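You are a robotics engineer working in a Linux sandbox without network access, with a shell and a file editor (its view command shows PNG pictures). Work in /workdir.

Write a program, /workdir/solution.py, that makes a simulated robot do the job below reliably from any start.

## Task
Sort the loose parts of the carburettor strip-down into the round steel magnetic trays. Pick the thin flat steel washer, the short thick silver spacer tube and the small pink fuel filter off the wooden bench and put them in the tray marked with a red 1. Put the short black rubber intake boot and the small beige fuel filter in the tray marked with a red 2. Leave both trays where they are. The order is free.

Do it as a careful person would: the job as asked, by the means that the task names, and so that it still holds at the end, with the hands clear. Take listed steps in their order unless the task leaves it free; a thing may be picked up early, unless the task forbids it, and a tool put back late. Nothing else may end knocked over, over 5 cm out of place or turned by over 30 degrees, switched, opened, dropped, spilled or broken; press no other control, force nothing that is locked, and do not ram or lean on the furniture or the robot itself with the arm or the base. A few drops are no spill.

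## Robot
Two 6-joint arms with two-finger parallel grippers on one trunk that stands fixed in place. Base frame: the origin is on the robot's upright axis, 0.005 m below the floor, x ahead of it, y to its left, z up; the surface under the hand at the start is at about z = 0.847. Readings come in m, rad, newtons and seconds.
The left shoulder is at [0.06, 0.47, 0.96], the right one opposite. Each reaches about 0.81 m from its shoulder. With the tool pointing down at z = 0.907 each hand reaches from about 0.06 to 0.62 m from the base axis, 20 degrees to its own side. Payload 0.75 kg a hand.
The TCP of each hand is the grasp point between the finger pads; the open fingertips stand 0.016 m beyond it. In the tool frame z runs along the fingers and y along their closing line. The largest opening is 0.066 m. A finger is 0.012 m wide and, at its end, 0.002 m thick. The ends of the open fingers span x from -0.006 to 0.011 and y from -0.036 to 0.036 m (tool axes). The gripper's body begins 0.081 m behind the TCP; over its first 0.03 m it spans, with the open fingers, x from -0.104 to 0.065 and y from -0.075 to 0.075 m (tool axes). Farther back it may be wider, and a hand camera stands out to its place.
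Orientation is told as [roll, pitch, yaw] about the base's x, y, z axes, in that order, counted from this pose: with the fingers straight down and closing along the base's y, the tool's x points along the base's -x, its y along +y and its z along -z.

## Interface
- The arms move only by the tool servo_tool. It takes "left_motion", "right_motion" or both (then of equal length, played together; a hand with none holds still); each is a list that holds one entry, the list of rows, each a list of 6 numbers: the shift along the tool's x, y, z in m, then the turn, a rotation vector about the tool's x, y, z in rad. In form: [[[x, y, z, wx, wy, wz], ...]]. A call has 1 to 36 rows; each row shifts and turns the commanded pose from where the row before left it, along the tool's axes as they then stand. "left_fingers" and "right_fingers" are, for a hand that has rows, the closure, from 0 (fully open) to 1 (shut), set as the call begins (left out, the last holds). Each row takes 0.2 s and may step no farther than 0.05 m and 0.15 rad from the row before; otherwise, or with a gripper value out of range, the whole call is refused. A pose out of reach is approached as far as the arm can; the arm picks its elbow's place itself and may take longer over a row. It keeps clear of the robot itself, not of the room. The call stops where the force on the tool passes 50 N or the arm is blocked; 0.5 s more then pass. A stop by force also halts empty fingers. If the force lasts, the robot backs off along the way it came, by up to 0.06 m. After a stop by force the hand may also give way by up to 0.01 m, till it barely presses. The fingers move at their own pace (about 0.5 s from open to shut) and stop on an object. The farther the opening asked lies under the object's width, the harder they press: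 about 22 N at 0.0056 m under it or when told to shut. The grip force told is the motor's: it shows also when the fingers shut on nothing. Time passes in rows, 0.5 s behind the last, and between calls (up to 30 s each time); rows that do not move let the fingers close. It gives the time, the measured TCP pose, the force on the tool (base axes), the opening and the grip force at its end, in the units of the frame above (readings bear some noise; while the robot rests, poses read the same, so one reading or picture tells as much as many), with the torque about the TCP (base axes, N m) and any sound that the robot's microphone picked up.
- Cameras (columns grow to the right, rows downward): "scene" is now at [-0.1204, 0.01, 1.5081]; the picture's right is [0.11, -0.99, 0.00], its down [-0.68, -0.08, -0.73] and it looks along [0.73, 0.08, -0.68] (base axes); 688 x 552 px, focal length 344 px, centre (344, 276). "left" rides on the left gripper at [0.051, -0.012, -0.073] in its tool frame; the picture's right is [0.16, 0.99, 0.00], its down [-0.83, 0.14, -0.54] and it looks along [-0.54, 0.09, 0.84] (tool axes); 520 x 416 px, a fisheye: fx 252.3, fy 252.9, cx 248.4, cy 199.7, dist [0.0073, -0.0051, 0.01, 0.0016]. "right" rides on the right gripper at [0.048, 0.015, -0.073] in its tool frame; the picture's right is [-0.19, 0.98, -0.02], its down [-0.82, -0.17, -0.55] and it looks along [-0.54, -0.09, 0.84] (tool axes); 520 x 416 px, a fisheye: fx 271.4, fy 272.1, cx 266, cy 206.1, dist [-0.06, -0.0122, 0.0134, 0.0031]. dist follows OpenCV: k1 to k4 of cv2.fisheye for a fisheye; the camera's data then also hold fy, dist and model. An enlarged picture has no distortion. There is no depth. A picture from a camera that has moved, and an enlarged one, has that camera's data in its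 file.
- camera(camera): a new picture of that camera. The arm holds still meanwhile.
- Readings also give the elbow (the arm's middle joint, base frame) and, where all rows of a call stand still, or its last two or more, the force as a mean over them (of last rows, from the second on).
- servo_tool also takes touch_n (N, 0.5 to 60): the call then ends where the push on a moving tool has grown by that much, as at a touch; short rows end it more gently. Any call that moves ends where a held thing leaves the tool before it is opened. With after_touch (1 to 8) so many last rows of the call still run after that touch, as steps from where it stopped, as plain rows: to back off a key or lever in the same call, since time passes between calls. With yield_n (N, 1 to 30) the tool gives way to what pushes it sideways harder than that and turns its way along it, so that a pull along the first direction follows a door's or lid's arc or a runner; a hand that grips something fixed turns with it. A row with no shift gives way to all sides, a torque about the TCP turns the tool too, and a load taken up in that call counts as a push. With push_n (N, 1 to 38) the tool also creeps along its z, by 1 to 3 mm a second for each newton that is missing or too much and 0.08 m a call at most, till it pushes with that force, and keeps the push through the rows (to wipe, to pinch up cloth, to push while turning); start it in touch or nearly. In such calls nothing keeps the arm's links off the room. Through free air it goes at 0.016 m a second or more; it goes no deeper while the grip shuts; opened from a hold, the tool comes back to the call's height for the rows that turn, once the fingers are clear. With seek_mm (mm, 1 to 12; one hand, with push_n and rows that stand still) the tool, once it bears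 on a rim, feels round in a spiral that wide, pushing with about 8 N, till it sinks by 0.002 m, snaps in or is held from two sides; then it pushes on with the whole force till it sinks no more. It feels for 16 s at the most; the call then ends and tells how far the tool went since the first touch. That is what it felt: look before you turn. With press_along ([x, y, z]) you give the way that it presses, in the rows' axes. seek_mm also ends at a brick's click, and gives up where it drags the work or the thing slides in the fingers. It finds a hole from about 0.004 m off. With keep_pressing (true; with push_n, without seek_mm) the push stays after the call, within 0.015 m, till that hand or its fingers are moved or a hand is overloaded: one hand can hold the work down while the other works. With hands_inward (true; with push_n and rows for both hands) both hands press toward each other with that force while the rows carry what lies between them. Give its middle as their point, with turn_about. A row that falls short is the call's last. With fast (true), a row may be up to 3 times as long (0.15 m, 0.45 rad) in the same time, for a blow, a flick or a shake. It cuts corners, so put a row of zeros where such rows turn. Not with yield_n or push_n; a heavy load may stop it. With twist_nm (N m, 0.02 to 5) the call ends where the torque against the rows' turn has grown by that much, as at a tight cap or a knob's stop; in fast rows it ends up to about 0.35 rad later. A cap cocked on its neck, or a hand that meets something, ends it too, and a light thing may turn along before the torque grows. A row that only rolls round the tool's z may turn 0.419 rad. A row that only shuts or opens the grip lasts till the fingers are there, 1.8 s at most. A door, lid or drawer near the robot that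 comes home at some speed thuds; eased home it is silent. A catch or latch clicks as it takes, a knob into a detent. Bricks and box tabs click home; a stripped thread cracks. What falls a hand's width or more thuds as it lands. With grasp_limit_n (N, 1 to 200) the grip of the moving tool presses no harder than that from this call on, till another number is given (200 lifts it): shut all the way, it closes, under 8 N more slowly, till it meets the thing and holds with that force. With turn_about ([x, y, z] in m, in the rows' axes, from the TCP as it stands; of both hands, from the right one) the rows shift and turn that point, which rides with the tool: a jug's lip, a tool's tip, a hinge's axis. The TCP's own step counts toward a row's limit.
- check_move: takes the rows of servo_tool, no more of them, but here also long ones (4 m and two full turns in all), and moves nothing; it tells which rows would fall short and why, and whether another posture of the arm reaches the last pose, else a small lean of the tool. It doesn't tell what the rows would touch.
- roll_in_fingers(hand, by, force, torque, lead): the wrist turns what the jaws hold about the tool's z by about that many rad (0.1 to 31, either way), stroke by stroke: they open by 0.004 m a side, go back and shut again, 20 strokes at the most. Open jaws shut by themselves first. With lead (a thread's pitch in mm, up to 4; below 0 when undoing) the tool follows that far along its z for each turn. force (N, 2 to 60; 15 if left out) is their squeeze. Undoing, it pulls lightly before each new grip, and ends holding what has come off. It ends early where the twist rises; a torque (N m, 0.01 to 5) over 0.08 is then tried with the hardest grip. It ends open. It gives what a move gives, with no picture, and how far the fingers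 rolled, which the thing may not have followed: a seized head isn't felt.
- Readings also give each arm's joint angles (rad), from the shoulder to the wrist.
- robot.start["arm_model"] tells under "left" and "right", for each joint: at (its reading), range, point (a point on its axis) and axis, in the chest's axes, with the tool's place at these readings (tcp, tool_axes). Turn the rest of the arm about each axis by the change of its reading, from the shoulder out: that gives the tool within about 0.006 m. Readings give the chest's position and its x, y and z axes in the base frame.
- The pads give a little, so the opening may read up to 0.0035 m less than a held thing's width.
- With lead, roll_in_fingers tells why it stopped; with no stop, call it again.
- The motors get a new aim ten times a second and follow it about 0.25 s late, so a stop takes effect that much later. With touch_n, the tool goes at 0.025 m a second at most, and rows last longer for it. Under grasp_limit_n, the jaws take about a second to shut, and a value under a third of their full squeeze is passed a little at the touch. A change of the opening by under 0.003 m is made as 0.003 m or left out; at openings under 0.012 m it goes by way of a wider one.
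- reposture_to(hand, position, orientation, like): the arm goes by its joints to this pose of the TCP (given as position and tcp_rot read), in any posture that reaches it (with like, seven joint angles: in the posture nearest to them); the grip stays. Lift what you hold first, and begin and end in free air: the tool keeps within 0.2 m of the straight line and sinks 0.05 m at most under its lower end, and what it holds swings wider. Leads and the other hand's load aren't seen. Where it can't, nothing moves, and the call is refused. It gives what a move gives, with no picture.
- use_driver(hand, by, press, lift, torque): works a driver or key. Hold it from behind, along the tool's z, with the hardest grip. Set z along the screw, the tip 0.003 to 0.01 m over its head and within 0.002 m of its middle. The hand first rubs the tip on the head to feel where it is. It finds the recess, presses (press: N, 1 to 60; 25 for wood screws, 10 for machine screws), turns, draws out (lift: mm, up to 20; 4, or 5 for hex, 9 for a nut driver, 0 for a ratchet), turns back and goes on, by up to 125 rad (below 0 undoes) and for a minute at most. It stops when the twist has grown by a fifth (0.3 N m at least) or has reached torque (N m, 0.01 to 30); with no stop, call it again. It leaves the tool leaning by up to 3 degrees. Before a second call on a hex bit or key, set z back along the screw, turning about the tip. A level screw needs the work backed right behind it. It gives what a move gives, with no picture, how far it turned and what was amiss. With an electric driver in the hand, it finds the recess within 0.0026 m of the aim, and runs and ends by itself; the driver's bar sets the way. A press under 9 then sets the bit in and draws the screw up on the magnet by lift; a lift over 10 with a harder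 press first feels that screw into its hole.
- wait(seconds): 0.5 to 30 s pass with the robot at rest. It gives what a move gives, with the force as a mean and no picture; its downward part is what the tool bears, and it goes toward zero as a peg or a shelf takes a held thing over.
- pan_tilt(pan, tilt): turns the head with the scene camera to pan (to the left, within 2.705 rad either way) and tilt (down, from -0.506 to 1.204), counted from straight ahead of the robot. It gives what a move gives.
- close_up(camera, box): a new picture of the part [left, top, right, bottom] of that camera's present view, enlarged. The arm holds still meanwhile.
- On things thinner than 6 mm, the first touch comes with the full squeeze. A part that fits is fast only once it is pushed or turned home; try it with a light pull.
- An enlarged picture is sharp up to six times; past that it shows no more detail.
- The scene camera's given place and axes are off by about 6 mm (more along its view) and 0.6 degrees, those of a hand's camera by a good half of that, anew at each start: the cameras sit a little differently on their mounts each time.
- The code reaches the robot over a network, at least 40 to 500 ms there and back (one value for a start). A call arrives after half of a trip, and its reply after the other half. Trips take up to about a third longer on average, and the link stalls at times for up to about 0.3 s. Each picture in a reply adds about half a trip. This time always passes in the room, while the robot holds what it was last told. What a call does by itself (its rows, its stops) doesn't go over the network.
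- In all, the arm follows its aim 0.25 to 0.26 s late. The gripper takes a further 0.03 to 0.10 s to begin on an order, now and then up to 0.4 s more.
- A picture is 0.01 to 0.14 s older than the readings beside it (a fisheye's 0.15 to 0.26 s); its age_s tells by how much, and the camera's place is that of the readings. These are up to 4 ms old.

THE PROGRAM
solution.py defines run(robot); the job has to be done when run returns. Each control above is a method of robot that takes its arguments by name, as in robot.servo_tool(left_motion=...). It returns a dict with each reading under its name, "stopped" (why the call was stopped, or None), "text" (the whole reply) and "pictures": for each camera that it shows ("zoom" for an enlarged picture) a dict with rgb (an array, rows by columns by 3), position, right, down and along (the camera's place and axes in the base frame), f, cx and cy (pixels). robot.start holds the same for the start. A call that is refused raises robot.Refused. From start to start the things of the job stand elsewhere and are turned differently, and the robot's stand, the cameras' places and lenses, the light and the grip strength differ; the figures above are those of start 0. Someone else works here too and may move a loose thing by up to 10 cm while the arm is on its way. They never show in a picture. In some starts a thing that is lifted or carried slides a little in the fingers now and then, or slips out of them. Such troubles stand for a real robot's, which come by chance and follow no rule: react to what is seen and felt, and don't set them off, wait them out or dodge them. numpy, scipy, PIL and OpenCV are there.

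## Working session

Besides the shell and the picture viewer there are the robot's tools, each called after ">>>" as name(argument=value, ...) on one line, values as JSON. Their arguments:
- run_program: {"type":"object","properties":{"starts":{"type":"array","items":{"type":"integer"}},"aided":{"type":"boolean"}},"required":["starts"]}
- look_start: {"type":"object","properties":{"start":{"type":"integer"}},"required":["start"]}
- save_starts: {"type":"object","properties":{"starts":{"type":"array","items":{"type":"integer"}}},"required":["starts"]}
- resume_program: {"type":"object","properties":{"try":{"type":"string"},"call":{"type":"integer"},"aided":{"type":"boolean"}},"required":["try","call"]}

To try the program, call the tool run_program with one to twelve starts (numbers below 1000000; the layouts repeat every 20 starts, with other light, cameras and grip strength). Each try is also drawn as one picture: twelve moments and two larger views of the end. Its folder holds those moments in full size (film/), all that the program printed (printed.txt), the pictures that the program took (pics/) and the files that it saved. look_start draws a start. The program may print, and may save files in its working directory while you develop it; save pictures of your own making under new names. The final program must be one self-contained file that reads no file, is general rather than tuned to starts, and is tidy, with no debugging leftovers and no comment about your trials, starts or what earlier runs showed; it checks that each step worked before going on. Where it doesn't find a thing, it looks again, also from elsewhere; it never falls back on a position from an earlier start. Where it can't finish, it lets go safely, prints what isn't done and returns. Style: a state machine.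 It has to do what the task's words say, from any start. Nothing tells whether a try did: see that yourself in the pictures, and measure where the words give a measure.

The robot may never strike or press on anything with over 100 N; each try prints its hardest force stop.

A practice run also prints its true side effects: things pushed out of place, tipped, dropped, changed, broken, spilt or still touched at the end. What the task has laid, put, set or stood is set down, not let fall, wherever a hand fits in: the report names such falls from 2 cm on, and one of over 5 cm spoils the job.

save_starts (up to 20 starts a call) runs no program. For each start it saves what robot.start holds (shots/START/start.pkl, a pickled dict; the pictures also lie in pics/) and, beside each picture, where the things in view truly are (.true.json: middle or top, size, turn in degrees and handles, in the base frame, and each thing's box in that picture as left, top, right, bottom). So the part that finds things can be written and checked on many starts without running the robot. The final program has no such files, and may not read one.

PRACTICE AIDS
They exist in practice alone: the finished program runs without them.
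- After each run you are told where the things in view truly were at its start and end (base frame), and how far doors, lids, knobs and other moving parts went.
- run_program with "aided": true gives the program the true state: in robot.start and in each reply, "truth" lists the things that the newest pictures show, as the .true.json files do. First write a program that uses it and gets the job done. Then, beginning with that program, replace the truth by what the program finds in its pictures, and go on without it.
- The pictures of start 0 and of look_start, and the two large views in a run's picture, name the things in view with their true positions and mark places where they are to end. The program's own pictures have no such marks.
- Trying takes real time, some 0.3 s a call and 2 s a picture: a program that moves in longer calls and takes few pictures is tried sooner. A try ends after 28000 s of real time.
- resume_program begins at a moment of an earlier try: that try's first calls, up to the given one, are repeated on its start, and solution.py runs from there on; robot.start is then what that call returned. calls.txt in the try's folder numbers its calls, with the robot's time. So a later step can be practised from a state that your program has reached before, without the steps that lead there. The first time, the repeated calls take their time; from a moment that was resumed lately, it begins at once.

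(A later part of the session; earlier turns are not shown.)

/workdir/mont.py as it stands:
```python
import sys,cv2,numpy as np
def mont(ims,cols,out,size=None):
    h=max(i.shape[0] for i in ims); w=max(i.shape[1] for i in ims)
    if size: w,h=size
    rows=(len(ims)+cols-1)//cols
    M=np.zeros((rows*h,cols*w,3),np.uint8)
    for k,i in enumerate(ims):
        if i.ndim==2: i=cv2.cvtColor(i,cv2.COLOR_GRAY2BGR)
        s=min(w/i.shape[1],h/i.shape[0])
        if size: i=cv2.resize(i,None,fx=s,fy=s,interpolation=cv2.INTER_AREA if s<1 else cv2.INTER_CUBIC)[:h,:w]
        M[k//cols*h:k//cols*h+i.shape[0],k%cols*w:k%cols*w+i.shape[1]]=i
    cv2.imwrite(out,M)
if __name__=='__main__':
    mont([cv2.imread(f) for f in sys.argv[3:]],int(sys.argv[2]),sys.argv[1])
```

```bash
cd /workdir; cat src/40_arm.py src/50_survey.py src/60_plan.py
```

```text
FINGERTIP = np.array([0.0025, 0.0, 0.016])
WRIST_SPAN = 0.601
FINGER = np.array([FINGERTIP + [x * (0.005 + 0.33 * depth), y * min(0.002 + 0.43 * depth, 0.03), -depth]
                   for depth, x, y in product((0, 0.004, 0.008, 0.013, 0.02, 0.03, 0.04, 0.055, 0.075), (-1, 0, 1), (0, 1))])
HAND_BODY = np.array([*product((-0.03, 0, 0.03), np.linspace(-0.078, 0.078, 11), [-0.077]),
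                      *product((0.045, 0.063), np.linspace(-0.03, 0.03, 5), (-0.066, -0.085, -0.11)),
                      *product((-0.115, -0.09, -0.065), (-0.03, 0, 0.03), [-0.098]),
                      *product((-0.045, 0.045), (-0.04, 0, 0.04), (-0.15, -0.2))])
WIDE_BOX = (-0.85, -0.68, 0.85, 0.28)
FINGER_BOX = (-0.52, -0.42, 0.52, 0.32)
NOTHING = np.zeros((0, 3))


def finger_points(opening):
    """Points on each of the two fingers, in the tool frame."""
    return [(FINGER + [0, opening / 2, 0]) * [1, side, 1] for side in (-1, 1)]


def finger_edges(opening):
    """The outline of both fingertips as the hand's camera sees it, in the tool frame."""
    edges = []
    for side in (-1, 1):
        near, far = (FINGERTIP + [x, side * opening / 2, 0] for x in (0.005, -0.005))
        outer = near + [0, side * 0.0019, 0]
        for start, end in ((outer + [0.0037, side * 0.0077, -0.018], outer), (near, far),
                           (far, far + [-0.0087, side * 0.0024, -0.025])):
            points, steps = line(start, end, 14)
            edges.append((points[2:-2], side * steps[2:-2]))
    return joined(edges)


def fit_mount(view, opening):
    """A hand's view with the pose in the tool frame that suits the fingers' outline, and the share that fits."""
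    points, steps = finger_edges(opening)
    light = blur(colours(view.rgb)[..., 0], 1.0)
    along = view.project(points + steps) - view.project(points)
    outward = along[:, ::-1] * [-1, 1] / np.linalg.norm(along, axis=1, keepdims=True)
    shifts = np.stack(np.meshgrid(*[np.linspace(-0.012, 0.012, 25)] * 3), axis=-1).reshape(-1, 1, 3)
    pixels = view.project(points - shifts)
    contrast = np.clip(sample(light, pixels + 4 * outward) - sample(light, pixels - 4 * outward), -0.4, 0.4)
    doubt = np.repeat([0.004, 0.005], 3)
    change = np.append(shifts[contrast.mean(axis=1).argmax(), 0], np.zeros(3)) / doubt

    def changed(by):
        shift, turn = np.split(by * doubt, 2)
        return View(view.rgb, view.lens, view.axes @ turned_by(turn).T, view.position + shift)

    for reach in (6, 4, 4):
        across = changed(change).project(points) + np.linspace(-reach, reach, 81)[:, None, None] * outward
        rise = sample(np.exp(light), across + outward) - sample(np.exp(light), across - outward)
        found = across[rise.argmax(axis=0), np.arange(len(points))]
        fit = least_squares(lambda by: np.append(((changed(by).project(points) - found) * outward).sum(axis=1), by),
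                            change, loss="soft_l1")
        change = fit.x
    return changed(change), np.mean(np.abs(fit.fun[:-6]) < 1)


class Arm:
    """One arm: its readings, the pose it was last told, and how far its hand truly lies from the readings."""

    def __init__(self, robot, name):
        self.robot, self.name = robot, name
        self.side = 1 if name == "left" else -1
        model = robot.start["arm_model"][name]
        joints = np.array(model["point"])
        self.shoulder = robot.start["chest position"] + joints[1]
        self.upper, self.fore, self.hand = np.linalg.norm(np.diff([*joints[1::2], model["tcp"]], axis=0), axis=1)
        self.note(robot.start)
        self.aim, self.aim_known = self.read, True
        self.shift, self.turn = np.zeros(3), np.eye(3)
        self.camera = robot.start["pictures"][name]
        eye = View.of(self.camera)
        self.mount = (eye.axes @ self.read.axes, (eye.position - self.read.position) @ self.read.axes)
        self.mount_fit = 0.0
        self.cast = np.zeros(2)
        self.load, self.slipped, self.sag = NOTHING, False, 0.035

    def note(self, reply):
        axes = Rotation.from_euler("xyz", reply[f"{self.name}_tcp_rot"]).as_matrix() @ FINGERS_DOWN
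        self.read = Pose(np.array(reply[f"{self.name}_position"]), axes)
        self.opening = reply[f"{self.name}_grip_width"]
        self.borne = reply[f"{self.name}_force"][2]
        self.joints = list(reply[f"{self.name}_joint angles"])

    @property
    def pose(self):
        """Where the hand truly is, on the scene camera's map."""
        return Pose(self.read.position + self.shift, self.turn @ self.read.axes)

    def reading_for(self, pose):
        return Pose(pose.position - self.shift, self.turn.T @ pose.axes)

    def wrist(self, pose):
        return pose.position - self.hand * pose.axes[:, 2]

    def elbow(self, pose):
        along = self.wrist(pose) - self.shoulder
        span = np.linalg.norm(along)
        along /= span
        across = UP - along * along[2]
        ahead = min(self.upper, (span ** 2 + self.upper ** 2 - self.fore ** 2) / (2 * span))
        return self.shoulder + ahead * along + np.sqrt(self.upper ** 2 - ahead ** 2) * across / np.linalg.norm(across)

    def to_polar(self, pose):
        """The wrist's bearing and distance from the shoulder, the TCP's height, and the hand's lean and twist."""
        wrist = self.wrist(pose) - self.shoulder
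        local = about_z(-bearing(wrist)) @ pose.axes @ FINGERS_DOWN
        lean = np.cross(UP, local[:, 2])
        lean *= np.arccos(np.clip(local[2, 2], -1, 1)) / max(np.linalg.norm(lean), 1e-9)
        twist = bearing((turned_by(-lean) @ local)[:, 0])
        return np.array([bearing(wrist), np.hypot(*wrist[:2]), pose.position[2], *lean[:2], twist])

    def from_polar(self, azimuth, radius, z, lean_x=0.0, lean_y=0.0, twist=0.0):
        """The pose with these polar measures, drawn in as far as the arm's length asks."""
        axes = about_z(azimuth) @ turned_by([lean_x, lean_y, 0]) @ about_z(twist) @ FINGERS_DOWN
        rise = z - self.hand * axes[2, 2] - self.shoulder[2]
        radius = min(radius, np.sqrt(WRIST_SPAN ** 2 - rise ** 2))
        return Pose(np.append(self.shoulder[:2] + radius * heading(azimuth) + self.hand * axes[:2, 2], z), axes)

    def path(self, aims, step):
        """Poses a row apart that swing about the shoulder from the last aim through these."""
        path = [self.aim]
        for aim in aims:
            start, end = self.to_polar(path[-1]), self.to_polar(aim)
            coarse = [self.from_polar(*polar) for polar in np.linspace(start, end, 7)]
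            strides = np.linalg.norm(rows_along(coarse).reshape(-1, 2, 3), axis=-1) / [step, 0.13]
            count = int(6 * strides.max()) + 1
            path += [self.from_polar(*polar) for polar in np.linspace(start, end, count + 1)[1:]]
        return path

    def follow(self, aims, step=0.03, opening=None, **options):
        """Leads the aim through these poses. Returns why the arm stopped short of the last, or None."""
        if opening is not None:
            options[f"{self.name}_fingers"] = float(np.clip(1 - opening / MAX_OPENING, 0, 1))
        path = self.path(aims, step)
        for first in range(0, len(path) - 1, 36):
            part = path[first:first + 37]
            reply = self.robot.servo_tool(**{f"{self.name}_motion": [rows_along(part).tolist()]}, **options)
            self.note(reply)
            self.aim = part[-1]
            self.slipped |= "left the tool" in reply["text"]
            short = "out of reach" in reply["text"]
            self.aim_known &= not (short or reply["stopped"])
            if reply["stopped"] or short and (np.abs(rows_along([self.read, self.aim])) > np.repeat([0.03, 0.1], 3)).any():
                self.aim = self.read
                return reply["stopped"] or "the arm fell short"
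            self.sag = np.clip(self.aim.position[2] - self.read.position[2], self.sag, 0.06)
        return None

    def go(self, *poses, **options):
        """Takes the hand through these true poses, to within its sag."""
        return self.follow([self.reading_for(pose) for pose in poses], **options)

    def steer(self, pose, **options):
        """Aims past a true pose nearby by as much as the hand now trails its aim, which makes up for its sag."""
        goal = self.reading_for(pose)
        lag = np.clip(self.aim.position - self.read.position, -0.018, 0.05)
        twist = np.clip(rotation_vector(self.aim.axes @ self.read.axes.T), -0.07, 0.07)
        aim = Pose(goal.position + lag, turned_by(twist) @ goal.axes)
        return self.follow([aim, aim], **options)

    def is_at(self, pose, near, level=0.2):
        shift, turn = rows_along([self.pose, pose]).reshape(2, 3)
        return np.linalg.norm(shift) < near and abs(turn[0]) < level

    def settle(self, pose, **options):
        """Brings the hand to a true pose in free air. Tells whether it got near."""
        for _ in range(6):
            self.steer(pose, step=0.015, **options)
            if self.is_at(pose, 0.003, 0.008):
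                break
        return self.is_at(pose, 0.012)

    def lower(self, pose):
        """Eases the hand down to a true pose, or until something bears it. Returns how far above it stays."""
        above = np.inf
        for _ in range(10):
            stopped = self.steer(pose, step=0.005)
            before, above = above, self.pose.position[2] - pose.position[2]
            if stopped or above < 0.0015 or (self.borne > 9 and before - above < 0.001):
                break
        return above

    def bear_down(self):
        """Lets the hand sink until it rests lightly on what is below."""
        for _ in range(4):
            before = self.read.position[2]
            self.rest(8, push_n=2, press_along=(-UP @ self.aim.axes).tolist())
            sunk = before - self.read.position[2]
            self.aim, self.aim_known = self.aim.moved(-sunk * UP), False
            if sunk < 0.001:
                break

    def rise(self, z):
        """Lifts the hand into free air. If a stop or a push has left the aim in doubt, it is set anew there."""
        self.follow([self.aim.at_height(max(self.aim.position[2], z - self.shift[2]))], step=0.012)
        if not self.aim_known:
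            orientation = Rotation.from_matrix(self.aim.axes @ FINGERS_DOWN).as_euler("xyz")
            with suppress(self.robot.Refused):
                self.note(self.robot.reposture_to(hand=self.name, position=self.aim.position.tolist(),
                                                  orientation=orientation.tolist(), like=self.joints))
                self.aim_known = True

    def park(self, aim):
        """Rises, drawing the hand in, and swings round to a high aim."""
        azimuth, radius, z, *_ = self.to_polar(self.aim)
        top = aim.position[2]
        self.follow([self.aim.at_height(min(z + 0.05, top)), self.from_polar(azimuth, min(radius, 0.33), top), aim])

    def rest(self, rows=2, **options):
        return self.follow([self.aim] * rows, **options)

    def photograph(self, box):
        """An enlarged picture of this box (in rad) of the hand's camera, with its pose in the tool frame."""
        height, width = self.camera["rgb"].shape[:2]
        corners = np.reshape(box, (2, 2)) * self.camera["f"] + [self.camera["cx"], self.camera["cy"]]
        corners = np.clip(corners, 0, [width, height]).astype(int)
        view = View.of(self.robot.close_up(camera=self.name, box=corners.ravel().tolist())["pictures"]["zoom"])
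        return View(view.rgb, view.lens, *self.mount)

    def calibrate(self):
        """Finds how the camera truly sits on the hand, from where it sees the empty fingers."""
        if self.mount_fit < 0.85:
            self.rest(3, opening=0.04)
            view, fit = fit_mount(self.photograph(FINGER_BOX), self.opening)
            if fit > max(self.mount_fit, 0.6):
                self.mount, self.mount_fit = (view.axes, view.position), fit

    def look(self, box=WIDE_BOX):
        """What the hand's camera sees past the fingers and their load, with its pose on the map."""
        view, pose = self.photograph(box), self.pose
        view.remove_cast(self.cast)
        clouds = [view.project(points) for points in (*finger_points(self.opening), self.load) if len(points)]
        fingers = filled_hulls(view.valid.shape, clouds, 0.015 * view.lens[0, 0])
        return View(view.rgb, view.lens, view.axes @ pose.axes.T, pose.place(view.position), np.uint8(~fingers))

    def look_at(self, point, half=0.045):
        """An enlarged look at what lies within half of a point."""
        ray = self.mount[0] @ ((point - self.pose.position) @ self.pose.axes - self.mount[1])
        angles = np.clip(heading(bearing(ray)) * np.arctan2(np.hypot(*ray[:2]), ray[2]), [-0.8, -0.6], [0.8, 0.6])
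        spread = np.clip(half / np.linalg.norm(ray), 0.17, 0.6)
        return self.look([*(angles - spread), *(angles + spread)])

    def correct(self, view):
        """Takes this as the true pose of the hand's camera."""
        axes = view.axes.T @ self.mount[0]
        self.turn = axes @ self.read.axes.T
        self.shift = view.position - axes @ self.mount[1] - self.read.position


def rows_along(path):
    """The steps from each pose to the next, in the tool's axes."""
    return np.array([np.append((b.position - a.position) @ a.axes, rotation_vector(a.axes.T @ b.axes))
                     for a, b in zip(path, path[1:])])


def hidden_by(arm, pose, eye, rays):
    """Which of these rays from eye meet the arm when its hand is at pose."""
    elbow, wrist = arm.elbow(pose), arm.wrist(pose)
    balls = [(arm.shoulder - 0.1 * UP, 0.11), (pose.place([0, 0, -0.11]), 0.135), (pose.place([0, 0, -0.02]), 0.08)]
    balls += zip(np.linspace(arm.shoulder, elbow, 8), np.linspace(0.06, 0.1, 8))
    balls += zip(np.linspace(elbow, wrist, 8), [0.065] * 8)
    rays = rays / np.linalg.norm(rays, axis=-1, keepdims=True)
    return np.any([rays @ (centre - eye) > np.sqrt(max((centre - eye) @ (centre - eye) - radius ** 2, 0))
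                   for centre, radius in balls], axis=0)


class Survey:
    """A sharp picture of the bench, pieced together from enlargements while the arms keep out of the way."""

    def __init__(self, robot, arms, picture):
        self.robot, self.arms = robot, arms
        self.overview = View.of(picture)
        height, width = self.overview.valid.shape
        self.pixels = np.dstack(np.meshgrid(np.arange(width), np.arange(height)))
        self.rays = self.overview.rays(self.pixels)
        self.zoom = min(6, round(1500 / picture["f"]))
        lens = self.overview.lens * [[self.zoom], [self.zoom], [1]]
        lens[:2, 2] += (self.zoom - 1) / 2
        self.seen = np.zeros((height, width), bool)
        self.view = View(self.enlarged(self.overview.rgb), lens, self.overview.axes, self.overview.position)

    def enlarged(self, image):
        return image.repeat(self.zoom, axis=0).repeat(self.zoom, axis=1)

    def interest(self, heights, breadth):
        """How much each pixel matters: the bench within reach does, most of all straight ahead of the head."""
        facing = bearing(self.overview.axes[2])
        weight = 0
        for z in heights:
            ground = self.overview.at_height(self.pixels, z)
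            reach = np.min([distance(ground, arm.shoulder) for arm in self.arms], axis=0)
            ahead, aside = np.moveaxis((ground - self.overview.position) @ about_z(facing)[:, :2], -1, 0)
            wanted = (0.2 < reach) & (reach < 0.82) & (ahead > 0.3) & (np.abs(aside) < 1.8 * breadth)
            weight = weight + wanted * ahead ** 2 * np.exp(-0.5 * (aside / breadth) ** 2)
        return weight / max(weight.sum(), 1e-9)

    def parking(self, arm, wanted, z):
        """The pose at height z in which an arm hides least of what is wanted."""
        poses = [arm.from_polar(azimuth, 0.28, z) for azimuth in arm.side * np.arange(0, 1.7, 0.4)]
        behind = bearing(arm.shoulder - self.overview.position)
        if abs(behind - bearing(self.overview.axes[2])) < 0.75:
            poses += [arm.from_polar(behind + way * 1.45, 0.42, z, lean_y=-0.2) for way in (-arm.side, arm.side)]
        hidden = [16 * wanted[::4, ::4][hidden_by(arm, pose, self.overview.position, self.rays[::4, ::4])].sum() for pose in poses]
        return poses[np.argmin(hidden + 0.002 * np.arange(len(poses)))]

    def clear_of(self, poses):
        return ~np.any([hidden_by(arm, pose, self.overview.position, self.rays) for arm, pose in zip(self.arms, poses)], axis=0)

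    def take(self, interest, z, enough):
        """Goes on, with the hands at height z, until another posture would show less than enough more."""
        for _ in range(3):
            wanted = interest * ~self.seen
            poses = [self.parking(arm, wanted, z) for arm in self.arms]
            if wanted[self.clear_of(poses)].sum() < enough:
                break
            for arm, pose in zip(self.arms, poses):
                arm.park(pose)
            self.add_tiles(wanted, enough / 4)
        self.view.valid = self.enlarged(self.seen).astype(np.uint8)
        return self.view

    def add_tiles(self, wanted, least):
        clear = self.clear_of([arm.read for arm in self.arms])
        whole = self.robot.camera(camera="scene")["pictures"]["scene"]["rgb"]
        wanted = wanted * clear
        height, width = np.array(clear.shape) // self.zoom
        while wanted.sum() > least:
            top = min(np.searchsorted(wanted.sum(axis=1).cumsum(), least / 2), clear.shape[0] - height)
            band = wanted[top:top + height].sum(axis=0).cumsum()
            left = min(np.searchsorted(band, min(least, band[-1]) / 4), clear.shape[1] - width)
            box = np.s_[top:top + height, left:left + width]
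            if wanted[box].sum() > least:
                corners = [int(edge) for edge in (left, top, left + width, top + height)]
                tile = View.of(self.robot.close_up(camera="scene", box=corners)["pictures"]["zoom"])
                self.paste(tile, box, whole[box], clear[box] & ~self.seen[box])
            wanted[:top] = wanted[top:top + height, :left + width] = 0

    def paste(self, tile, box, reference, new):
        """Lays the new part of a tile into the picture, as bright as the same box of the whole view."""
        large = tuple(slice(self.zoom * span.start, self.zoom * span.stop) for span in box)
        warp = (self.view.lens @ np.linalg.inv(tile.lens))[:2] - [[0, 0, large[1].start], [0, 0, large[0].start]]
        mask = self.enlarged(new)
        rgb = cv2.warpAffine(tile.rgb, warp, mask.shape[::-1], flags=cv2.INTER_CUBIC, borderMode=cv2.BORDER_REPLICATE)
        small = cv2.resize(rgb, new.shape[::-1], interpolation=cv2.INTER_AREA)
        gain = np.median((reference + 1.0) / (small + 1.0), axis=(0, 1))
        self.view.rgb[large][mask] = np.clip(rgb[mask] * gain, 0, 255)
        self.seen[box] |= new


def bench_height(scene, arm):
    """The height at which the scene camera's map of the wood puts the hand as high as it is read; or None."""
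    view, eye = arm.look(), scene.position[2]
    z = max(np.arange(0.76, 1.07, 0.03), key=lambda z: len(match_grain(scene, view, z, 0.003, 0.075)[0]))
    for _ in range(4):
        found = localise(scene, view, z, 0.075)
        if found is None:
            return None
        arm.correct(found)
        if abs(arm.shift[2]) < 0.003:
            break
        z = eye - (eye - z) * (eye - arm.read.position[2]) / (eye - arm.pose.position[2])
    return z


PITCHES = np.radians(np.arange(0, 51, 5))
TWISTS = np.radians(np.arange(-90, 91, 15))


@dataclass(frozen=True, eq=False)
class Hold:
    """A hand's pose at a part where it is taken or set down, the part's width there and the fingers' play beside it."""

    arm: Arm
    pose: Pose
    part: Part
    width: float
    play: float
    cost: float

    @property
    def opening(self):
        return min(self.width + 2 * self.play, MAX_OPENING)

    @property
    def pitch(self):
        return np.arccos(np.clip(-self.pose.axes[2, 2], -1, 1))

    @property
    def closing(self):
        return bearing(self.pose.axes[:, 1])

    @property
    def load(self):
        """The part's surface in the tool frame."""
        return (self.part.hull() - self.pose.position) @ self.pose.axes

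    def as_closed(self, position, seen):
        """The hold once the fingers have closed at this position and have centred the part that was seen."""
        across = heading(self.closing)
        xy = seen.xy + across * (across @ (position[:2] - seen.xy))
        return replace(self, pose=Pose(position, self.pose.axes), part=replace(self.part, xy=xy, base=seen.base))


def hand_axes(closing, pitch):
    """The tool's axes when it closes level along this bearing and leans with its camera's side down."""
    return about_z(closing - np.pi / 2) @ turned_by([0, -pitch, 0]) @ FINGERS_DOWN


def viewing_pose(pose, z):
    """A pose at height z from which the hand's camera sees past the fingers what lies under pose."""
    return pose.at_height(z).moved(0.03 * np.cross(UP, pose.axes[:, 1]))


def strain(arm, pose):
    """How awkward a pose is for an arm; infinite beyond its reach."""
    reading = arm.reading_for(pose)
    _, radius, _, lean_x, lean_y, twist = arm.to_polar(reading)
    span = np.linalg.norm(arm.wrist(reading) - arm.shoulder)
    if span > WRIST_SPAN - 0.002 or radius < 0.15 or abs(twist) > 2.2:
        return np.inf
    return np.sum(np.square([max(0, span - 0.53) / 0.03, max(0, 0.25 - radius) / 0.04, lean_x / 0.4, lean_y / 0.45, twist / 1.2]))


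def clash(bench, pose, opening, floor, name=None, load=NOTHING):
    """How badly the hand and its load crowd anything that rises above floor, but the named part."""
    points = pose.place(np.concatenate([*finger_points(opening), HAND_BODY, load]))
    things = [*bench.trays.values(), *(part for part in bench.parts.values() if part.name != name)]
    around = np.column_stack([heading(np.arange(6) * np.pi / 3), -np.ones(6)])
    cost = 0
    for margin, weight in ((0, 20), (0.003, 4), (0.007, 1)):
        near = (points[:, None] + margin * around).reshape(-1, 3)
        depth = max(np.max(thing.top_over(near) - np.maximum(near[:, 2], floor), initial=0) for thing in things) if things else 0
        cost += weight * (np.sqrt(depth / 0.005) + np.sqrt(bench.clutter.intrusion(near) / 0.05))
    return cost


def cheapest(bench, holds, loaded=False):
    """The best of these holds once it counts what they would touch; None if none is within reach."""
    best = None
    for hold in sorted(holds, key=lambda hold: hold.cost)[:400]:
        if hold.cost >= (best.cost if best else np.inf):
            break
        cost = hold.cost + clash(bench, hold.pose, hold.opening, hold.part.base, hold.part.name, hold.load if loaded else NOTHING)
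        if best is None or cost < best.cost:
            best = replace(hold, cost=cost)
    return best


def ways_to_close(arm, part):
    """Bearings along which the fingers can close on a part, each with the part's yaw once held, its width and a cost."""
    if part.upright:
        square = bearing(part.xy - arm.shoulder[:2]) + np.pi / 2
        return [(square + twist, square + twist - (0 if part.flat else np.pi / 2), 2 * part.radius, 0) for twist in TWISTS]
    across = [(part.yaw + side + skew, part.yaw + skew, 2 * part.radius, (skew / 0.18) ** 2)
              for side, skew in product((-np.pi / 2, np.pi / 2), (0, -0.2, 0.2, -0.4, 0.4))]
    by_ends = [(part.yaw + side, part.yaw, part.length + 2 * part.spigot, 8 if part.spigot else 4) for side in (0, np.pi)]
    return across + by_ends


def grip_point(part, pitch):
    """The point of the tool frame that lies at the part's centre when the fingers hold it.

    A flat part is pinched with the fingertips on the bench, and a standing one above what sticks out at its foot.
    """
    if part.flat:
        x, held_at, tips_at = min(0.004, 0.013 * pitch), part.height / 2, 0
    elif part.upright:
        x, held_at, tips_at = 0, 0.7 * part.height, 0.4 * part.height
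    else:
        x, held_at, tips_at = 0, part.height / 2, 0.003
    depth = (held_at - tips_at - (0.005 - x) * np.sin(pitch)) / np.cos(pitch)
    return FINGERTIP + [x, 0, -depth] + (held_at - part.height / 2) * np.array([np.sin(pitch), 0, np.cos(pitch)])


def tilt_cost(part, tilt):
    """The cost of setting a part down tilted by this much; a standing one would topple."""
    return (tilt / (0.07 if part.upright and not part.flat else 0.25)) ** 2


def reach_over(arm, point):
    """For each pitch, the hand's pose at a point with its fingers leaning away from the shoulder."""
    return [Pose(point, hand_axes(bearing(point - arm.shoulder) + np.pi / 2, pitch)) for pitch in PITCHES]


def plan_grip(bench, arms, part, goal):
    """The best hold on a part for an arm that can also bring it to the point goal."""
    holds = []
    for arm in arms:
        at_goal = np.array([strain(arm, pose) for pose in reach_over(arm, goal)])
        for pitch, (closing, yaw, width, cost) in product(PITCHES, ways_to_close(arm, part)):
            axes = hand_axes(closing, pitch)
            pose = Pose(part.centre - axes @ grip_point(part, pitch), axes)
            cost += strain(arm, pose) + np.min(at_goal + tilt_cost(part, PITCHES - pitch)) + part.flat * (pitch / 0.2) ** 2
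            holds += [Hold(arm, pose, replace(part, yaw=yaw), width, play, cost + tight) for play, tight in ((0.008, 0), (0.004, 2))]
    return cheapest(bench, holds)


def tray_spots(tray, yaw):
    """Places in a tray with their costs: best to one side of the middle, which leaves room for the next part."""
    offsets = [(0, 0.02, 0), (0.012, 0.02, 0.6), (-0.012, 0.02, 0.6), (0, 0.026, 1), (0, 0.008, 2), (0.024, 0, 3)]
    return [(tray.xy + side * about_z(yaw)[:2, :2] @ [along, across], cost)
            for side, (along, across, cost) in product((-1, 1), offsets)]


def relay_spots(arms, start, end):
    """Places on the bench between two points that both arms reach, with their costs."""
    aside = np.append(heading(bearing(end - start) + np.pi / 2), 0)
    points = [start + share * (end - start) + off * aside for share, off in product(np.linspace(0.15, 0.85, 11), (0, -0.04, 0.04))]
    costs = [sum(min(strain(arm, pose) for pose in reach_over(arm, point)) for arm in arms) for point in points]
    return [(point[:2], cost) for point, cost in zip(points, costs) if np.isfinite(cost)]


def plan_release(bench, grip, floor, spots):
    """The best hold for setting a held part down at height floor. spots gives places and costs for a yaw of the part."""
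    arm, load, holds = grip.arm, grip.load, []
    square = bearing(np.mean([xy for xy, _ in spots(0)], axis=0) - arm.shoulder[:2]) + np.pi / 2
    for pitch, closing in product(PITCHES, square + TWISTS):
        axes, yaw = hand_axes(closing, pitch), grip.part.yaw + closing - grip.closing
        lowest = np.min(np.concatenate([load, FINGER]) @ axes[2])
        for xy, cost in spots(yaw):
            pose = Pose(np.append(xy - axes[:2] @ load.mean(axis=0), floor - lowest), axes)
            cost += strain(arm, pose) + tilt_cost(grip.part, pitch - grip.pitch)
            holds.append(Hold(arm, pose, replace(grip.part, xy=xy, base=floor, yaw=yaw, score=0), grip.width, 0.003, cost))
    return cheapest(bench, holds, loaded=True)


def safe_height(bench, arm, pose):
    """The least height, from that of pose up, at which the hand clears everything on its way there, even if it sags."""
    for z in pose.position[2] + np.arange(0, 0.17, 0.02):
        start, end = (arm.to_polar(each.at_height(z - arm.sag)) for each in (arm.pose, pose))
        way = [arm.from_polar(*polar) for polar in np.linspace(start, end, 20)]
        if max(clash(bench, each, MAX_OPENING, bench.z, load=arm.load) for each in way) < 1:
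            break
    return z
```

```bash
cd /workdir; cat src/70_job.py; cat overlay.py; cat mk.sh; cat ed.py
```

```text
GRIP_FORCE = 10
MOST_APPROACHES = 8
HOVER = 0.1


class State(Enum):
    SURVEY = auto()
    MEASURE = auto()
    CHOOSE = auto()
    SEARCH = auto()
    APPROACH = auto()
    GRASP = auto()
    CARRY = auto()
    RELEASE = auto()
    CHECK = auto()
    FINISH = auto()
    DONE = auto()


class Job:
    """The state machine. Each state has a method of its name, which returns the next state."""

    def __init__(self, robot):
        self.robot = robot
        self.arms = [Arm(robot, name) for name in HANDS]
        self.top = np.clip(max(arm.read.position[2] for arm in self.arms), 1.15, 1.21)
        self.scene = View.of(robot.start["pictures"]["scene"])
        self.bench = self.grip = self.place = None
        self.entered, self.approaches, self.trays_missed = Counter(), Counter(), Counter()
        self.surveyed = self.scaled = self.sure_of_height = False
        self.breadth, self.relay = 0.35, []

    def run(self):
        state = State.SURVEY
        while state is not State.DONE:
            self.entered[state] += 1
            state = getattr(self, state.name.lower())()

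    def survey(self):
        """Maps the bench with the scene camera."""
        survey, eye = Survey(self.robot, self.arms, self.robot.start["pictures"]["scene"]), self.scene.position
        interest = survey.interest([self.bench.z] if self.bench else [0.83, 0.99], self.breadth)
        self.scene, self.surveyed = survey.take(interest, self.top, 0.01 / self.breadth), True
        self.scene.position = eye
        if self.bench is None:
            return State.MEASURE
        self.bench.note_scene(self.scene)
        return State.CHOOSE

    def measure(self):
        """Finds the bench's height from where a hand's camera and the scene camera see the same wood."""
        middle = self.scene.at_height(self.scene.lens[:2, 2], 0.9)
        for swing, arm in product((0, 0.4, -0.4), sorted(self.arms, key=lambda arm: distance(arm.shoulder, middle))):
            self.make_room(arm)
            aim = arm.from_polar(bearing(middle - arm.shoulder) + swing, 0.36, self.top, lean_y=-0.3)
            arm.follow([aim, aim])
            arm.calibrate()
            z = bench_height(self.scene, arm)
            if z is not None:
                self.bench = Bench(self.scene, z, [arm.shoulder for arm in self.arms])
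                self.bench.note_scene(self.scene)
                return State.CHOOSE
        return State.FINISH

    def choose(self):
        """Picks the next part and the hold on it, or decides to look again."""
        bench = self.bench
        for name in self.unsorted():
            if name in bench.parts and KINDS[name].tray in bench.trays and self.approaches[name] < MOST_APPROACHES:
                if self.plan(bench.parts[name], self.arms):
                    return State.APPROACH
        if not self.surveyed:
            return State.SURVEY
        missing = any(name not in bench.parts for name in KINDS) or any(digit not in bench.trays for digit in TRAYS)
        return State.SEARCH if missing and self.entered[State.SEARCH] < 3 else State.FINISH

    def search(self):
        """Looks with the hands' cameras for what the scene camera doesn't show, first behind the trays."""
        bench, eye = self.bench, self.scene.position[:2]
        spots = [bench.trays[digit].xy + 0.06 * heading(bearing(bench.trays[digit].xy - eye)) for digit in TRAYS if digit in bench.trays]
        spots += [bench.middle + about_z(bearing(self.scene.axes[2]))[:2, :2] @ [ahead, aside]
                  for ahead, aside in product((-0.12, 0.05), (0.3, 0.1, -0.1, -0.3))]
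        known = len(bench.parts) + len(bench.trays)
        for xy in spots:
            arm, view = self.look_down_on(xy)
            if view:
                bench.note_trays(view, xy, 0.25)
                for name in [name for name in KINDS if name not in bench.parts]:
                    self.spot(arm, view, name)
            if len(bench.parts) + len(bench.trays) > known:
                return State.CHOOSE
        self.breadth *= 1.5
        return State.SURVEY

    def approach(self):
        """Goes over the part and makes sure that it is still there."""
        arm, bench, name = self.grip.arm, self.bench, self.grip.part.name
        self.approaches[name] += 1
        self.surveyed = False
        if not self.travel(arm, viewing_pose(self.grip.pose, bench.z + HOVER)):
            return State.CHOOSE
        arm.calibrate()
        view = self.localise(arm, 0.06) or arm.look()
        if not (self.confirm(arm, name) or self.spot(arm, view, name)):
            return State.SURVEY
        moved = distance(bench.parts[name].xy, self.grip.part.xy) > 0.02
        return State.GRASP if not moved and self.plan(bench.parts[name], [arm]) else State.CHOOSE

    def grasp(self):
        """Takes a last look from just above the part, closes on it and lifts it."""
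        grip, bench = self.grip, self.bench
        arm, part = grip.arm, grip.part
        self.travel(arm, grip.pose.at_height(bench.z + HOVER))
        if arm.settle(grip.pose.moved(0.03 * UP), opening=grip.opening):
            located = self.localise(arm, 0.02)
            seen = self.confirm(arm, part.name)
            if seen and (part.upright or abs(wrapped(seen.yaw - part.yaw, np.pi)) < 0.6):
                if self.reach_down(arm, grip.pose.moved(seen.centre - part.centre), located):
                    arm.rest(6, opening=0, grasp_limit_n=GRIP_FORCE)
                    if self.holding():
                        seen = bench.parts.pop(part.name)
                        self.grip = grip.as_closed(arm.pose.position, seen)
                        arm.load = self.grip.load
                        arm.rise(bench.z + HOVER)
                        return State.CARRY
        self.let_go(arm, grip.opening)
        return State.CHOOSE

    def carry(self):
        """Brings the part over its tray, and plans its place there by what the hand's camera shows."""
        arm, digit = self.grip.arm, KINDS[self.grip.part.name].tray
        self.place = self.plan_place()
        if not self.bring(viewing_pose(self.place.pose, self.carrying_height())):
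            return State.SURVEY
        self.sure_of_height = self.localise(arm, 0.05) is not None and self.scaled
        if self.bench.trays[digit].holds(self.place.part.xy):
            missed = not self.inspect_tray(arm, digit)
            self.trays_missed[digit] += missed
            if missed and self.trays_missed[digit] < 3:
                self.place, self.sure_of_height = self.grip, False
            else:
                self.place = self.plan_place()
        return State.RELEASE if self.bring(self.place.pose.at_height(self.carrying_height())) else State.SURVEY

    def release(self):
        """Sets the part down and lets go of it."""
        arm, place, name = self.place.arm, self.place, self.place.part.name
        arm.settle(place.pose.moved(0.035 * UP))
        held = self.holding()
        arm.lower(place.pose.moved((0.004 if held and self.sure_of_height else 0.012) * UP))
        arm.bear_down()
        self.let_go(arm, place.opening)
        if not held:
            return State.SURVEY
        self.bench.parts[name] = place.part
        return State.CHECK if self.bench.is_sorted(name) else State.CHOOSE if self.relay else State.SURVEY

    def check(self):
        """Looks whether the part lies in its tray."""
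        arm, bench, name = self.place.arm, self.bench, self.place.part.name
        pose = viewing_pose(self.place.pose, bench.z + HOVER + 0.02)
        arm.go(pose, pose, opening=MAX_OPENING)
        self.inspect_tray(arm, KINDS[name].tray)
        return State.CHOOSE if bench.parts[name].score else State.SURVEY

    def finish(self):
        for arm in self.arms:
            arm.follow([arm.aim.at_height(self.top)], opening=MAX_OPENING)
        for name in self.unsorted():
            print(f"Not done: the {name} is not in tray {KINDS[name].tray}.")
        return State.DONE

    def unsorted(self):
        return [name for name in KINDS if not (self.bench and self.bench.is_sorted(name))]

    def plan(self, part, arms):
        """Plans the hold on a part. If no arm reaches both it and its tray, it is first laid where both arms reach."""
        tray = self.bench.trays[KINDS[part.name].tray]
        self.grip = plan_grip(self.bench, arms, part, np.append(tray.xy, tray.floor + 0.02))
        self.relay = [] if self.grip else relay_spots(self.arms, part.centre, np.append(tray.xy, part.centre[2]))
        if self.relay:
            xy, _ = min(self.relay, key=lambda spot: spot[1])
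            self.grip = plan_grip(self.bench, arms, part, np.append(xy, part.centre[2]))
        return self.grip is not None

    def plan_place(self):
        """Where to set the held part down; back where it was if nowhere else will do."""
        bench, grip = self.bench, self.grip
        if self.relay:
            place = plan_release(bench, grip, bench.z, lambda yaw: self.relay)
        else:
            tray = bench.trays[KINDS[grip.part.name].tray]
            place = plan_release(bench, grip, tray.floor, lambda yaw: tray_spots(tray, yaw))
        return place or grip

    def carrying_height(self):
        """The TCP's height at which the held part passes over a tray's rim."""
        return self.bench.z + 0.05 + self.place.arm.sag + self.place.pose.position[2] - self.place.part.base

    def reach_down(self, arm, pose, located):
        """Brings the open fingers beside the part, for a flat one right onto the bench. Tells whether they got there."""
        if not self.grip.part.flat:
            return arm.lower(pose) < (0.005 if self.scaled else 0.008)
        camera = arm.pose.place(arm.mount[1])[2] - self.bench.z
        arm.lower(pose.moved((0.004 if self.scaled else 0.008) * UP))
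        arm.bear_down()
        early = arm.pose.position[2] - pose.position[2]
        if located and not self.scaled and abs(early) < 0.012:
            self.rescale(1 - early / camera, arm, pose)
        return early < 0.012

    def rescale(self, factor, arm, pose):
        """Gives the map its true scale, now that an arm which it showed at pose has felt the bench."""
        self.bench.rescale(factor, pose.position, arm.read.position)
        for each in self.arms:
            each.shift = np.zeros(3)
        self.scaled = True

    def holding(self):
        return 0.55 * self.grip.width < self.grip.arm.opening < self.grip.width + 0.006

    def bring(self, pose):
        """Takes the held part to pose. If it slips out on the way, the hand is made ready again and False returned."""
        arm = self.grip.arm
        for _ in range(3):
            if arm.slipped:
                arm.rest(6)
                arm.slipped = False
                if arm.opening < 0.003:
                    self.let_go(arm, MAX_OPENING)
                    return False
            if self.travel(arm, pose) and not arm.slipped:
                break
        return True

    def let_go(self, arm, opening):
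        arm.rest(4, opening=opening)
        arm.load, arm.slipped = NOTHING, False
        arm.rise(self.bench.z + HOVER)

    def make_room(self, arm):
        """Takes the other arm to its own side."""
        other, = (each for each in self.arms if each is not arm)
        if other.aim.position[2] < self.top - 0.02 or other.side * other.to_polar(other.aim)[0] < 0.3:
            other.park(other.from_polar(0.4 * other.side, 0.28, self.top))

    def travel(self, arm, pose):
        """Takes a hand over everything on the way to pose. Tells whether it got there."""
        self.make_room(arm)
        if arm.aim.position[2] > self.top - 0.02:
            arm.follow([arm.from_polar(arm.to_polar(pose)[0], 0.3, self.top)])
        z = min(safe_height(self.bench, arm, pose), self.top - 0.03)
        arm.go(arm.pose.at_height(max(z, arm.pose.position[2])), pose.at_height(z), pose, pose, step=0.02 if len(arm.load) else 0.03)
        return arm.is_at(pose, arm.sag + 0.015)

    def look_down_on(self, xy):
        point = np.append(xy, self.bench.z + 0.02)
        options = [(strain(arm, pose), arm, pose) for arm in self.arms for pose in reach_over(arm, point)]
        cost, arm, pose = min(options, key=lambda option: option[0])
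        if np.isfinite(cost) and self.travel(arm, viewing_pose(pose, self.bench.z + 0.14)):
            arm.rest(opening=MAX_OPENING)
            return arm, self.localise(arm, 0.06)
        return arm, None

    def localise(self, arm, slack):
        """Corrects an arm's pose by what its camera sees of the wood. Returns that view, or None."""
        view = localise(self.scene, arm.look(), self.bench.z, slack)
        if view:
            arm.correct(view)
            cast = cast_against(self.scene, view, self.bench.z)
            view.remove_cast(cast)
            arm.cast = arm.cast + cast
        return view

    def confirm(self, arm, name, guess=None):
        """Looks closely at where a part is thought to be, and enters it if it is there."""
        guess = guess or self.bench.parts[name]
        part = self.bench.confirm(arm.look_at(guess.centre), guess)
        if part:
            self.bench.parts[name] = part
        return part

    def spot(self, arm, view, name):
        """Looks for a part anywhere in a hand's view, and then closely at what is most like it."""
        bench = self.bench
        likely = list(bench.candidates_on_wood(Plan(view, arm.pose.position, 0.22, bench.z, 0.0015), name))
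        for tray in bench.trays.values():
            if distance(tray.xy, arm.pose.position) < 0.15:
                likely += bench.candidates_in(tray, view, name)
        likely.sort(key=lambda part: -part.score)
        return any(self.confirm(arm, name, guess) for guess in likely[:3] if guess.score > 0.3)

    def inspect_tray(self, arm, digit):
        """Enters where a tray and the parts in it now are. Tells whether the tray is about where it was."""
        bench, tray = self.bench, self.bench.trays[digit]
        view = arm.look_at(np.append(tray.xy, tray.floor), 0.09)
        seen = fit_tray(view, tray, 0.03, [tray.size])
        in_sight = sample(view.valid, view.project(seen.outline(view.position)[0])).mean()
        if seen.score < max(0.2, 0.5 * in_sight):
            return False
        bench.trays[digit] = replace(tray, xy=seen.xy)
        for part in [replace(part, xy=part.xy + seen.xy - tray.xy) for part in bench.parts.values() if tray.holds(part.xy)]:
            found = bench.confirm(view, part) or convincing(bench.candidates_in(seen, view, part.name))
            bench.parts[part.name] = found or part
        return True


def run(robot):
    Job(robot).run()


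# ---- development overlay
import pickle, traceback
np.set_printoptions(precision=1,suppress=True,linewidth=200)
_L=[]; _S=[]
def log(*a): _L.append(' '.join(str(x) for x in a))
def say(*a): log('!!',*a); _S.append(' '.join(str(x) for x in a))
def _wrap(cls,name,after,before=lambda *a,**k:None):
    f=getattr(cls,name)
    def g(self,*a,**k):
        b=before(self,*a,**k); r=f(self,*a,**k); after(self,r,b,*a,**k); return r
    setattr(cls,name,g)
def _hold(h):
    p=h.arm.to_polar(h.pose); return f"{h.arm.name[0]} {h.part.name} p{np.degrees(h.pitch):.0f} tw{np.degrees(p[5]):.0f} r{p[1]:.3f} w{h.width*1e3:.0f}+{h.play*1e3:.0f} c{h.cost:.1f}"
_T=[]
def _state(n):
    def after(j,r,b):
        x=''
        if n in('survey','measure','search') and j.bench:
            B=j.bench; x=f"z{B.z:.3f} s{B.size:.2f} {''.join(sorted(B.trays))} "+' '.join(f"{k[:4]}{p.score:.2f}@{p.xy[0]:.3f},{p.xy[1]:.3f}" for k,p in B.parts.items())
        if n=='survey':
            v=j.scene; k=j.entered[State.SURVEY]
            pickle.dump(dict(mosaic=(cv2.imencode('.jpg',v.rgb,[1,97])[1],v.lens,v.axes,v.position,v.valid[::2,::2])),open(f'scene{k}.pkl','wb'))
        if r in(State.APPROACH,State.GRASP): x=_hold(j.grip)
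        if n=='grasp': x=f'opening {j.grip.arm.opening}'
        if r is State.RELEASE: x=_hold(j.place)+f' opening {j.grip.arm.opening}'
        if n=='check':
            p=j.bench.parts.get(j.place.part.name)
            if p: x=f"{p.score:.2f} moved {distance(p.xy,j.place.part.xy)*1e3:.0f} off {distance(p.xy,j.bench.trays[KINDS[p.name].tray].xy)*1e3:.0f}"
        log(f'== {n} -> {r.name}',x)
        usual={'survey':'MEASURE CHOOSE','measure':'CHOOSE','choose':'APPROACH SURVEY FINISH','approach':'GRASP','grasp':'CARRY','carry':'RELEASE','release':'CHECK','check':'CHOOSE','finish':'DONE'}
        if r.name not in usual.get(n,''): say(n,j.grip.part.name[:5] if j.grip else '','->',r.name)
    _wrap(Job,n,after)
for _s in State:
    if _s is not State.DONE: _state(_s.name.lower())
def _err(a,pose):
    R=about_z(a.to_polar(pose)[0]); return f"{(a.pose.position-pose.position)@R*1e3}{np.degrees(rows_along([pose,a.pose])[0,3:])} lag{(a.read.position-a.aim.position)@R*1e3} F{a.reply[a.name+'_force']}"
def _note(a,r,b,reply):
    a.reply=reply; x=[l for l in reply['text'].split('\n') if not l.startswith(('t:','left_','right_','chest','head')) and 'joints allow' not in l]
    if x: log('   text',reply['t'],' | '.join(x)[:400])
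_wrap(Arm,'note',_note)
_wrap(Arm,'rise',lambda a,r,b,z:log('  rise',b,a.aim_known,'lag',(a.read.position-a.aim.position)*1e3),lambda a,z:a.aim_known)
_wrap(Job,'holding',lambda j,r,b:r or say('  holding',r,j.grip.arm.reply['t'],j.grip.arm.opening,j.grip.arm.reply[j.grip.arm.name+'_grip_force']))
_wrap(Arm,'follow',lambda a,r,b,*x,**k:r and say('stop',a.reply['t'],r[:75],a.reply[a.name+'_force']))
_wrap(Arm,'settle',lambda a,r,b,pose,**k:log('  settle',r,_err(a,pose)))
_wrap(Arm,'lower',lambda a,r,b,pose,**k:log('  lower',a.reply['t'],_err(a,pose)))
_wrap(Arm,'bear_down',lambda a,r,b:log('  bear',_err(a,b)),lambda a:a.pose)
_wrap(Arm,'calibrate',lambda a,r,b:b[0]<.85 and (log if a.mount_fit>=.85 else say)('  cal',a.name,(a.mount[1]-b[1])*1e3,round(a.mount_fit,2)),lambda a:(a.mount_fit,a.mount[1]))
_wrap(Job,'travel',lambda j,r,b,a,pose,*x:(log if r else say)('  travel',r,_err(a,pose)))
_wrap(Job,'localise',lambda j,r,b,a,*x:log('  loc',_err(a,b).split(' lag')[0],'wrist',(a.wrist(a.pose)-a.wrist(b))*1e3) if r else say('noloc',j.grip and j.grip.part.name[:5],x),lambda j,a,*x:a.pose)
_wrap(Job,'rescale',lambda j,r,b,f,a,p:log('  rescale',round(f,3),f'z{j.bench.z:.3f}',' '.join(f"{k[:4]}@{p.xy[0]:.3f},{p.xy[1]:.3f}" for k,p in j.bench.parts.items())))
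_wrap(Job,'inspect_tray',lambda j,r,b,a,d:r or say('tray missed',d))
_V=[]
def _conf(B,r,b,view,part):
    q=r or B.rate(view,part,.012)
    if view is not B.scene: _V.append((dict(view.__dict__,rgb=cv2.imencode('.png',view.rgb)[1],valid=cv2.imencode('.png',view.valid)[1]),q.__dict__,{k:t.__dict__ for k,t in B.trays.items()},{k:t.__dict__ for k,t in B.parts.items()},B.z))
    log('  confirm',len(_V)-1 if view is not B.scene else 'scene',part.name,bool(r),f'{q.score:.2f}',(q.xy-part.xy)*1e3)
_wrap(Bench,'confirm',_conf)
def run(robot):
    try: Job(robot).run()
    except Exception: print(traceback.format_exc()[-900:])
    open('log.txt','w').write('\n'.join(_L)); pickle.dump(_V,open('views.pkl','wb')); print('; '.join(_S)[:700])
cat src/*.py $1 > solution.py && python3 -c "exec(open('solution.py').read())"
def sub(f,a,b,n=1):
    f={'base':'src/10_base.py','bench':'src/20_bench.py','things':'src/30_things.py','find':'src/35_find.py','arm':'src/40_arm.py','survey':'src/50_survey.py','plan':'src/60_plan.py','job':'src/70_job.py'}.get(f,f)
    s=open(f).read(); assert s.count(a)>=1,(f,a); assert n==0 or s.count(a)==1,('many',f,a); open(f,'w').write(s.replace(a,b))
```

```bash
cd /workdir; ls runs | tail -30; cat dev.py vv.py vw.py
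```

```text
005_start17
005_start2
005_start4
005_start5
005_start6
005_start7
005_start9
006_start0
006_start3
007_start0
007_start10
007_start14
007_start8
008_start0
009_start0
009_start1
009_start2
009_start3
010_start1
011_start1
011_start4
011_start5
011_start6
012_start10
012_start11
012_start12
012_start13
012_start7
012_start8
012_start9
import pickle,glob,sys,time
for f in sorted(glob.glob("/workdir/src/*.py")): exec(compile(open(f).read(),f,"exec"))
from mont import mont
def load(d):
    D=pickle.load(open(d+'/data.pkl','rb'))
    png,K,R,C,seen=D['mosaic']; M=cv2.imdecode(png,1)
    D['view']=View(M,K,R,C,cv2.resize(seen.astype(np.uint8),M.shape[1::-1],interpolation=cv2.INTER_NEAREST))
    D['h']=[t for t in D['truth'] if t['name']=='spacer'][0]['foot_top_z'][0]; D['name']=d.split('start')[-1]
    return D
DIRS=sorted(glob.glob('/workdir/runs/00[57]_start*'),key=lambda d:int(d.split('start')[-1]))
def true_parts(D):
    v=D['view']; out={}
    fl=sorted({tuple(t['centre']):t for t in D['truth'] if t['name']=='fuel filter'}.values(),key=lambda t:v.project(t['centre'])[0])
    if len(fl)==2: out['pink filter'],out['beige filter']=fl
    for a,b in(('washer','steel washer'),('spacer','spacer'),('boot','intake boot')):
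        for t in D['truth']:
            if t['name']==b: out[a]=t
    return out
def draw(v,p,half=.04,txt=None):
    e=Edges(v,p.centre,half,half/100); im=e.view.rgb[:,:,::-1].copy()
    for q in e.trace(p)[0]: cv2.circle(im,tuple((q*8).round().astype(int)),6,(0,255,0),-1,shift=3)
    cv2.putText(im,txt or f'{p.score:.2f} s{p.size:.2f}',(2,14),0,.5,(255,0,0),2); return im
CACHE=pickle.load(open('/workdir/v/cache.pkl','rb'))
STANCES=[('beige filter',False),('spacer',False),('spacer',True),('boot',True),('boot',False),('washer',True)]
def prep(D):
    v=D['view']; D['trays']=trays=[Tray(**t) for a,t in CACHE[D['name']]['trays']] if D['name'] in CACHE else find_trays(v,v.position[:2]+0.75*heading(bearing(v.axes[2])),.7,D['h'])
    v.remove_cast(np.median(np.concatenate([Plan(v,t.xy,.03,t.floor,.002).colour for t in trays]),axis=(0,1))[1:])
    D['size']=np.median([t.size for t in trays]); return D
def scene(d,k):
    jpg,K,R,C,valid=pickle.load(open(f'{d}/scene{k}.pkl','rb'))['mosaic']; M=cv2.imdecode(jpg,1)
    return View(M,K,R,C,cv2.resize(valid,M.shape[1::-1],interpolation=cv2.INTER_NEAREST))
from vw import *
ims=[]
for a in sys.argv[1:]:
    d,ks=a.split(':'); V=views('runs/'+d.replace('_','_start'))
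    ims+=[show(int(k),*V[int(k)]) for k in ks.split(',')]
mont(ims,min(5,len(ims)),'v/a.png',(320,320))
from dev import *
def views(d):
    out=[]
    for v,q,T,P,z in pickle.load(open(d+'/views.pkl','rb')):
        v=View(**dict(v,rgb=cv2.imdecode(v['rgb'],1),valid=cv2.imdecode(v['valid'],0)))
        B=Bench(v,z,[np.array([.06,.47,.96]),np.array([.06,-.47,.96])]); B.trays={k:Tray(**t) for k,t in T.items()}; B.parts={k:Part(**t) for k,t in P.items()}
        out.append((v,Part(**q),B))
    return out
def show(k,v,q,B):
    im=v.rgb[:,:,::-1].copy(); im[v.valid==0]=im[v.valid==0]//2+np.uint8([60,0,0])
    for t,c in [(q,(0,255,0))]+[(t,(0,0,255)) for t in B.trays.values()]:
        for p in v.project(t.outline(v.position)[0]):
            if abs(p).max()<2000: cv2.circle(im,tuple(p.round().astype(int)),1,c,-1)
    cv2.putText(im,f'{k} {q.name[:5]} {q.score:.2f}',(4,28),0,1,(255,0,0),2); return im
if __name__=='__main__':
    V=views(sys.argv[1]); ks=[int(k) for k in sys.argv[2:]] or range(len(V))
    mont([show(k,*V[k]) for k in ks],min(5,len(ks)),'v/a.png',(320,320))
```

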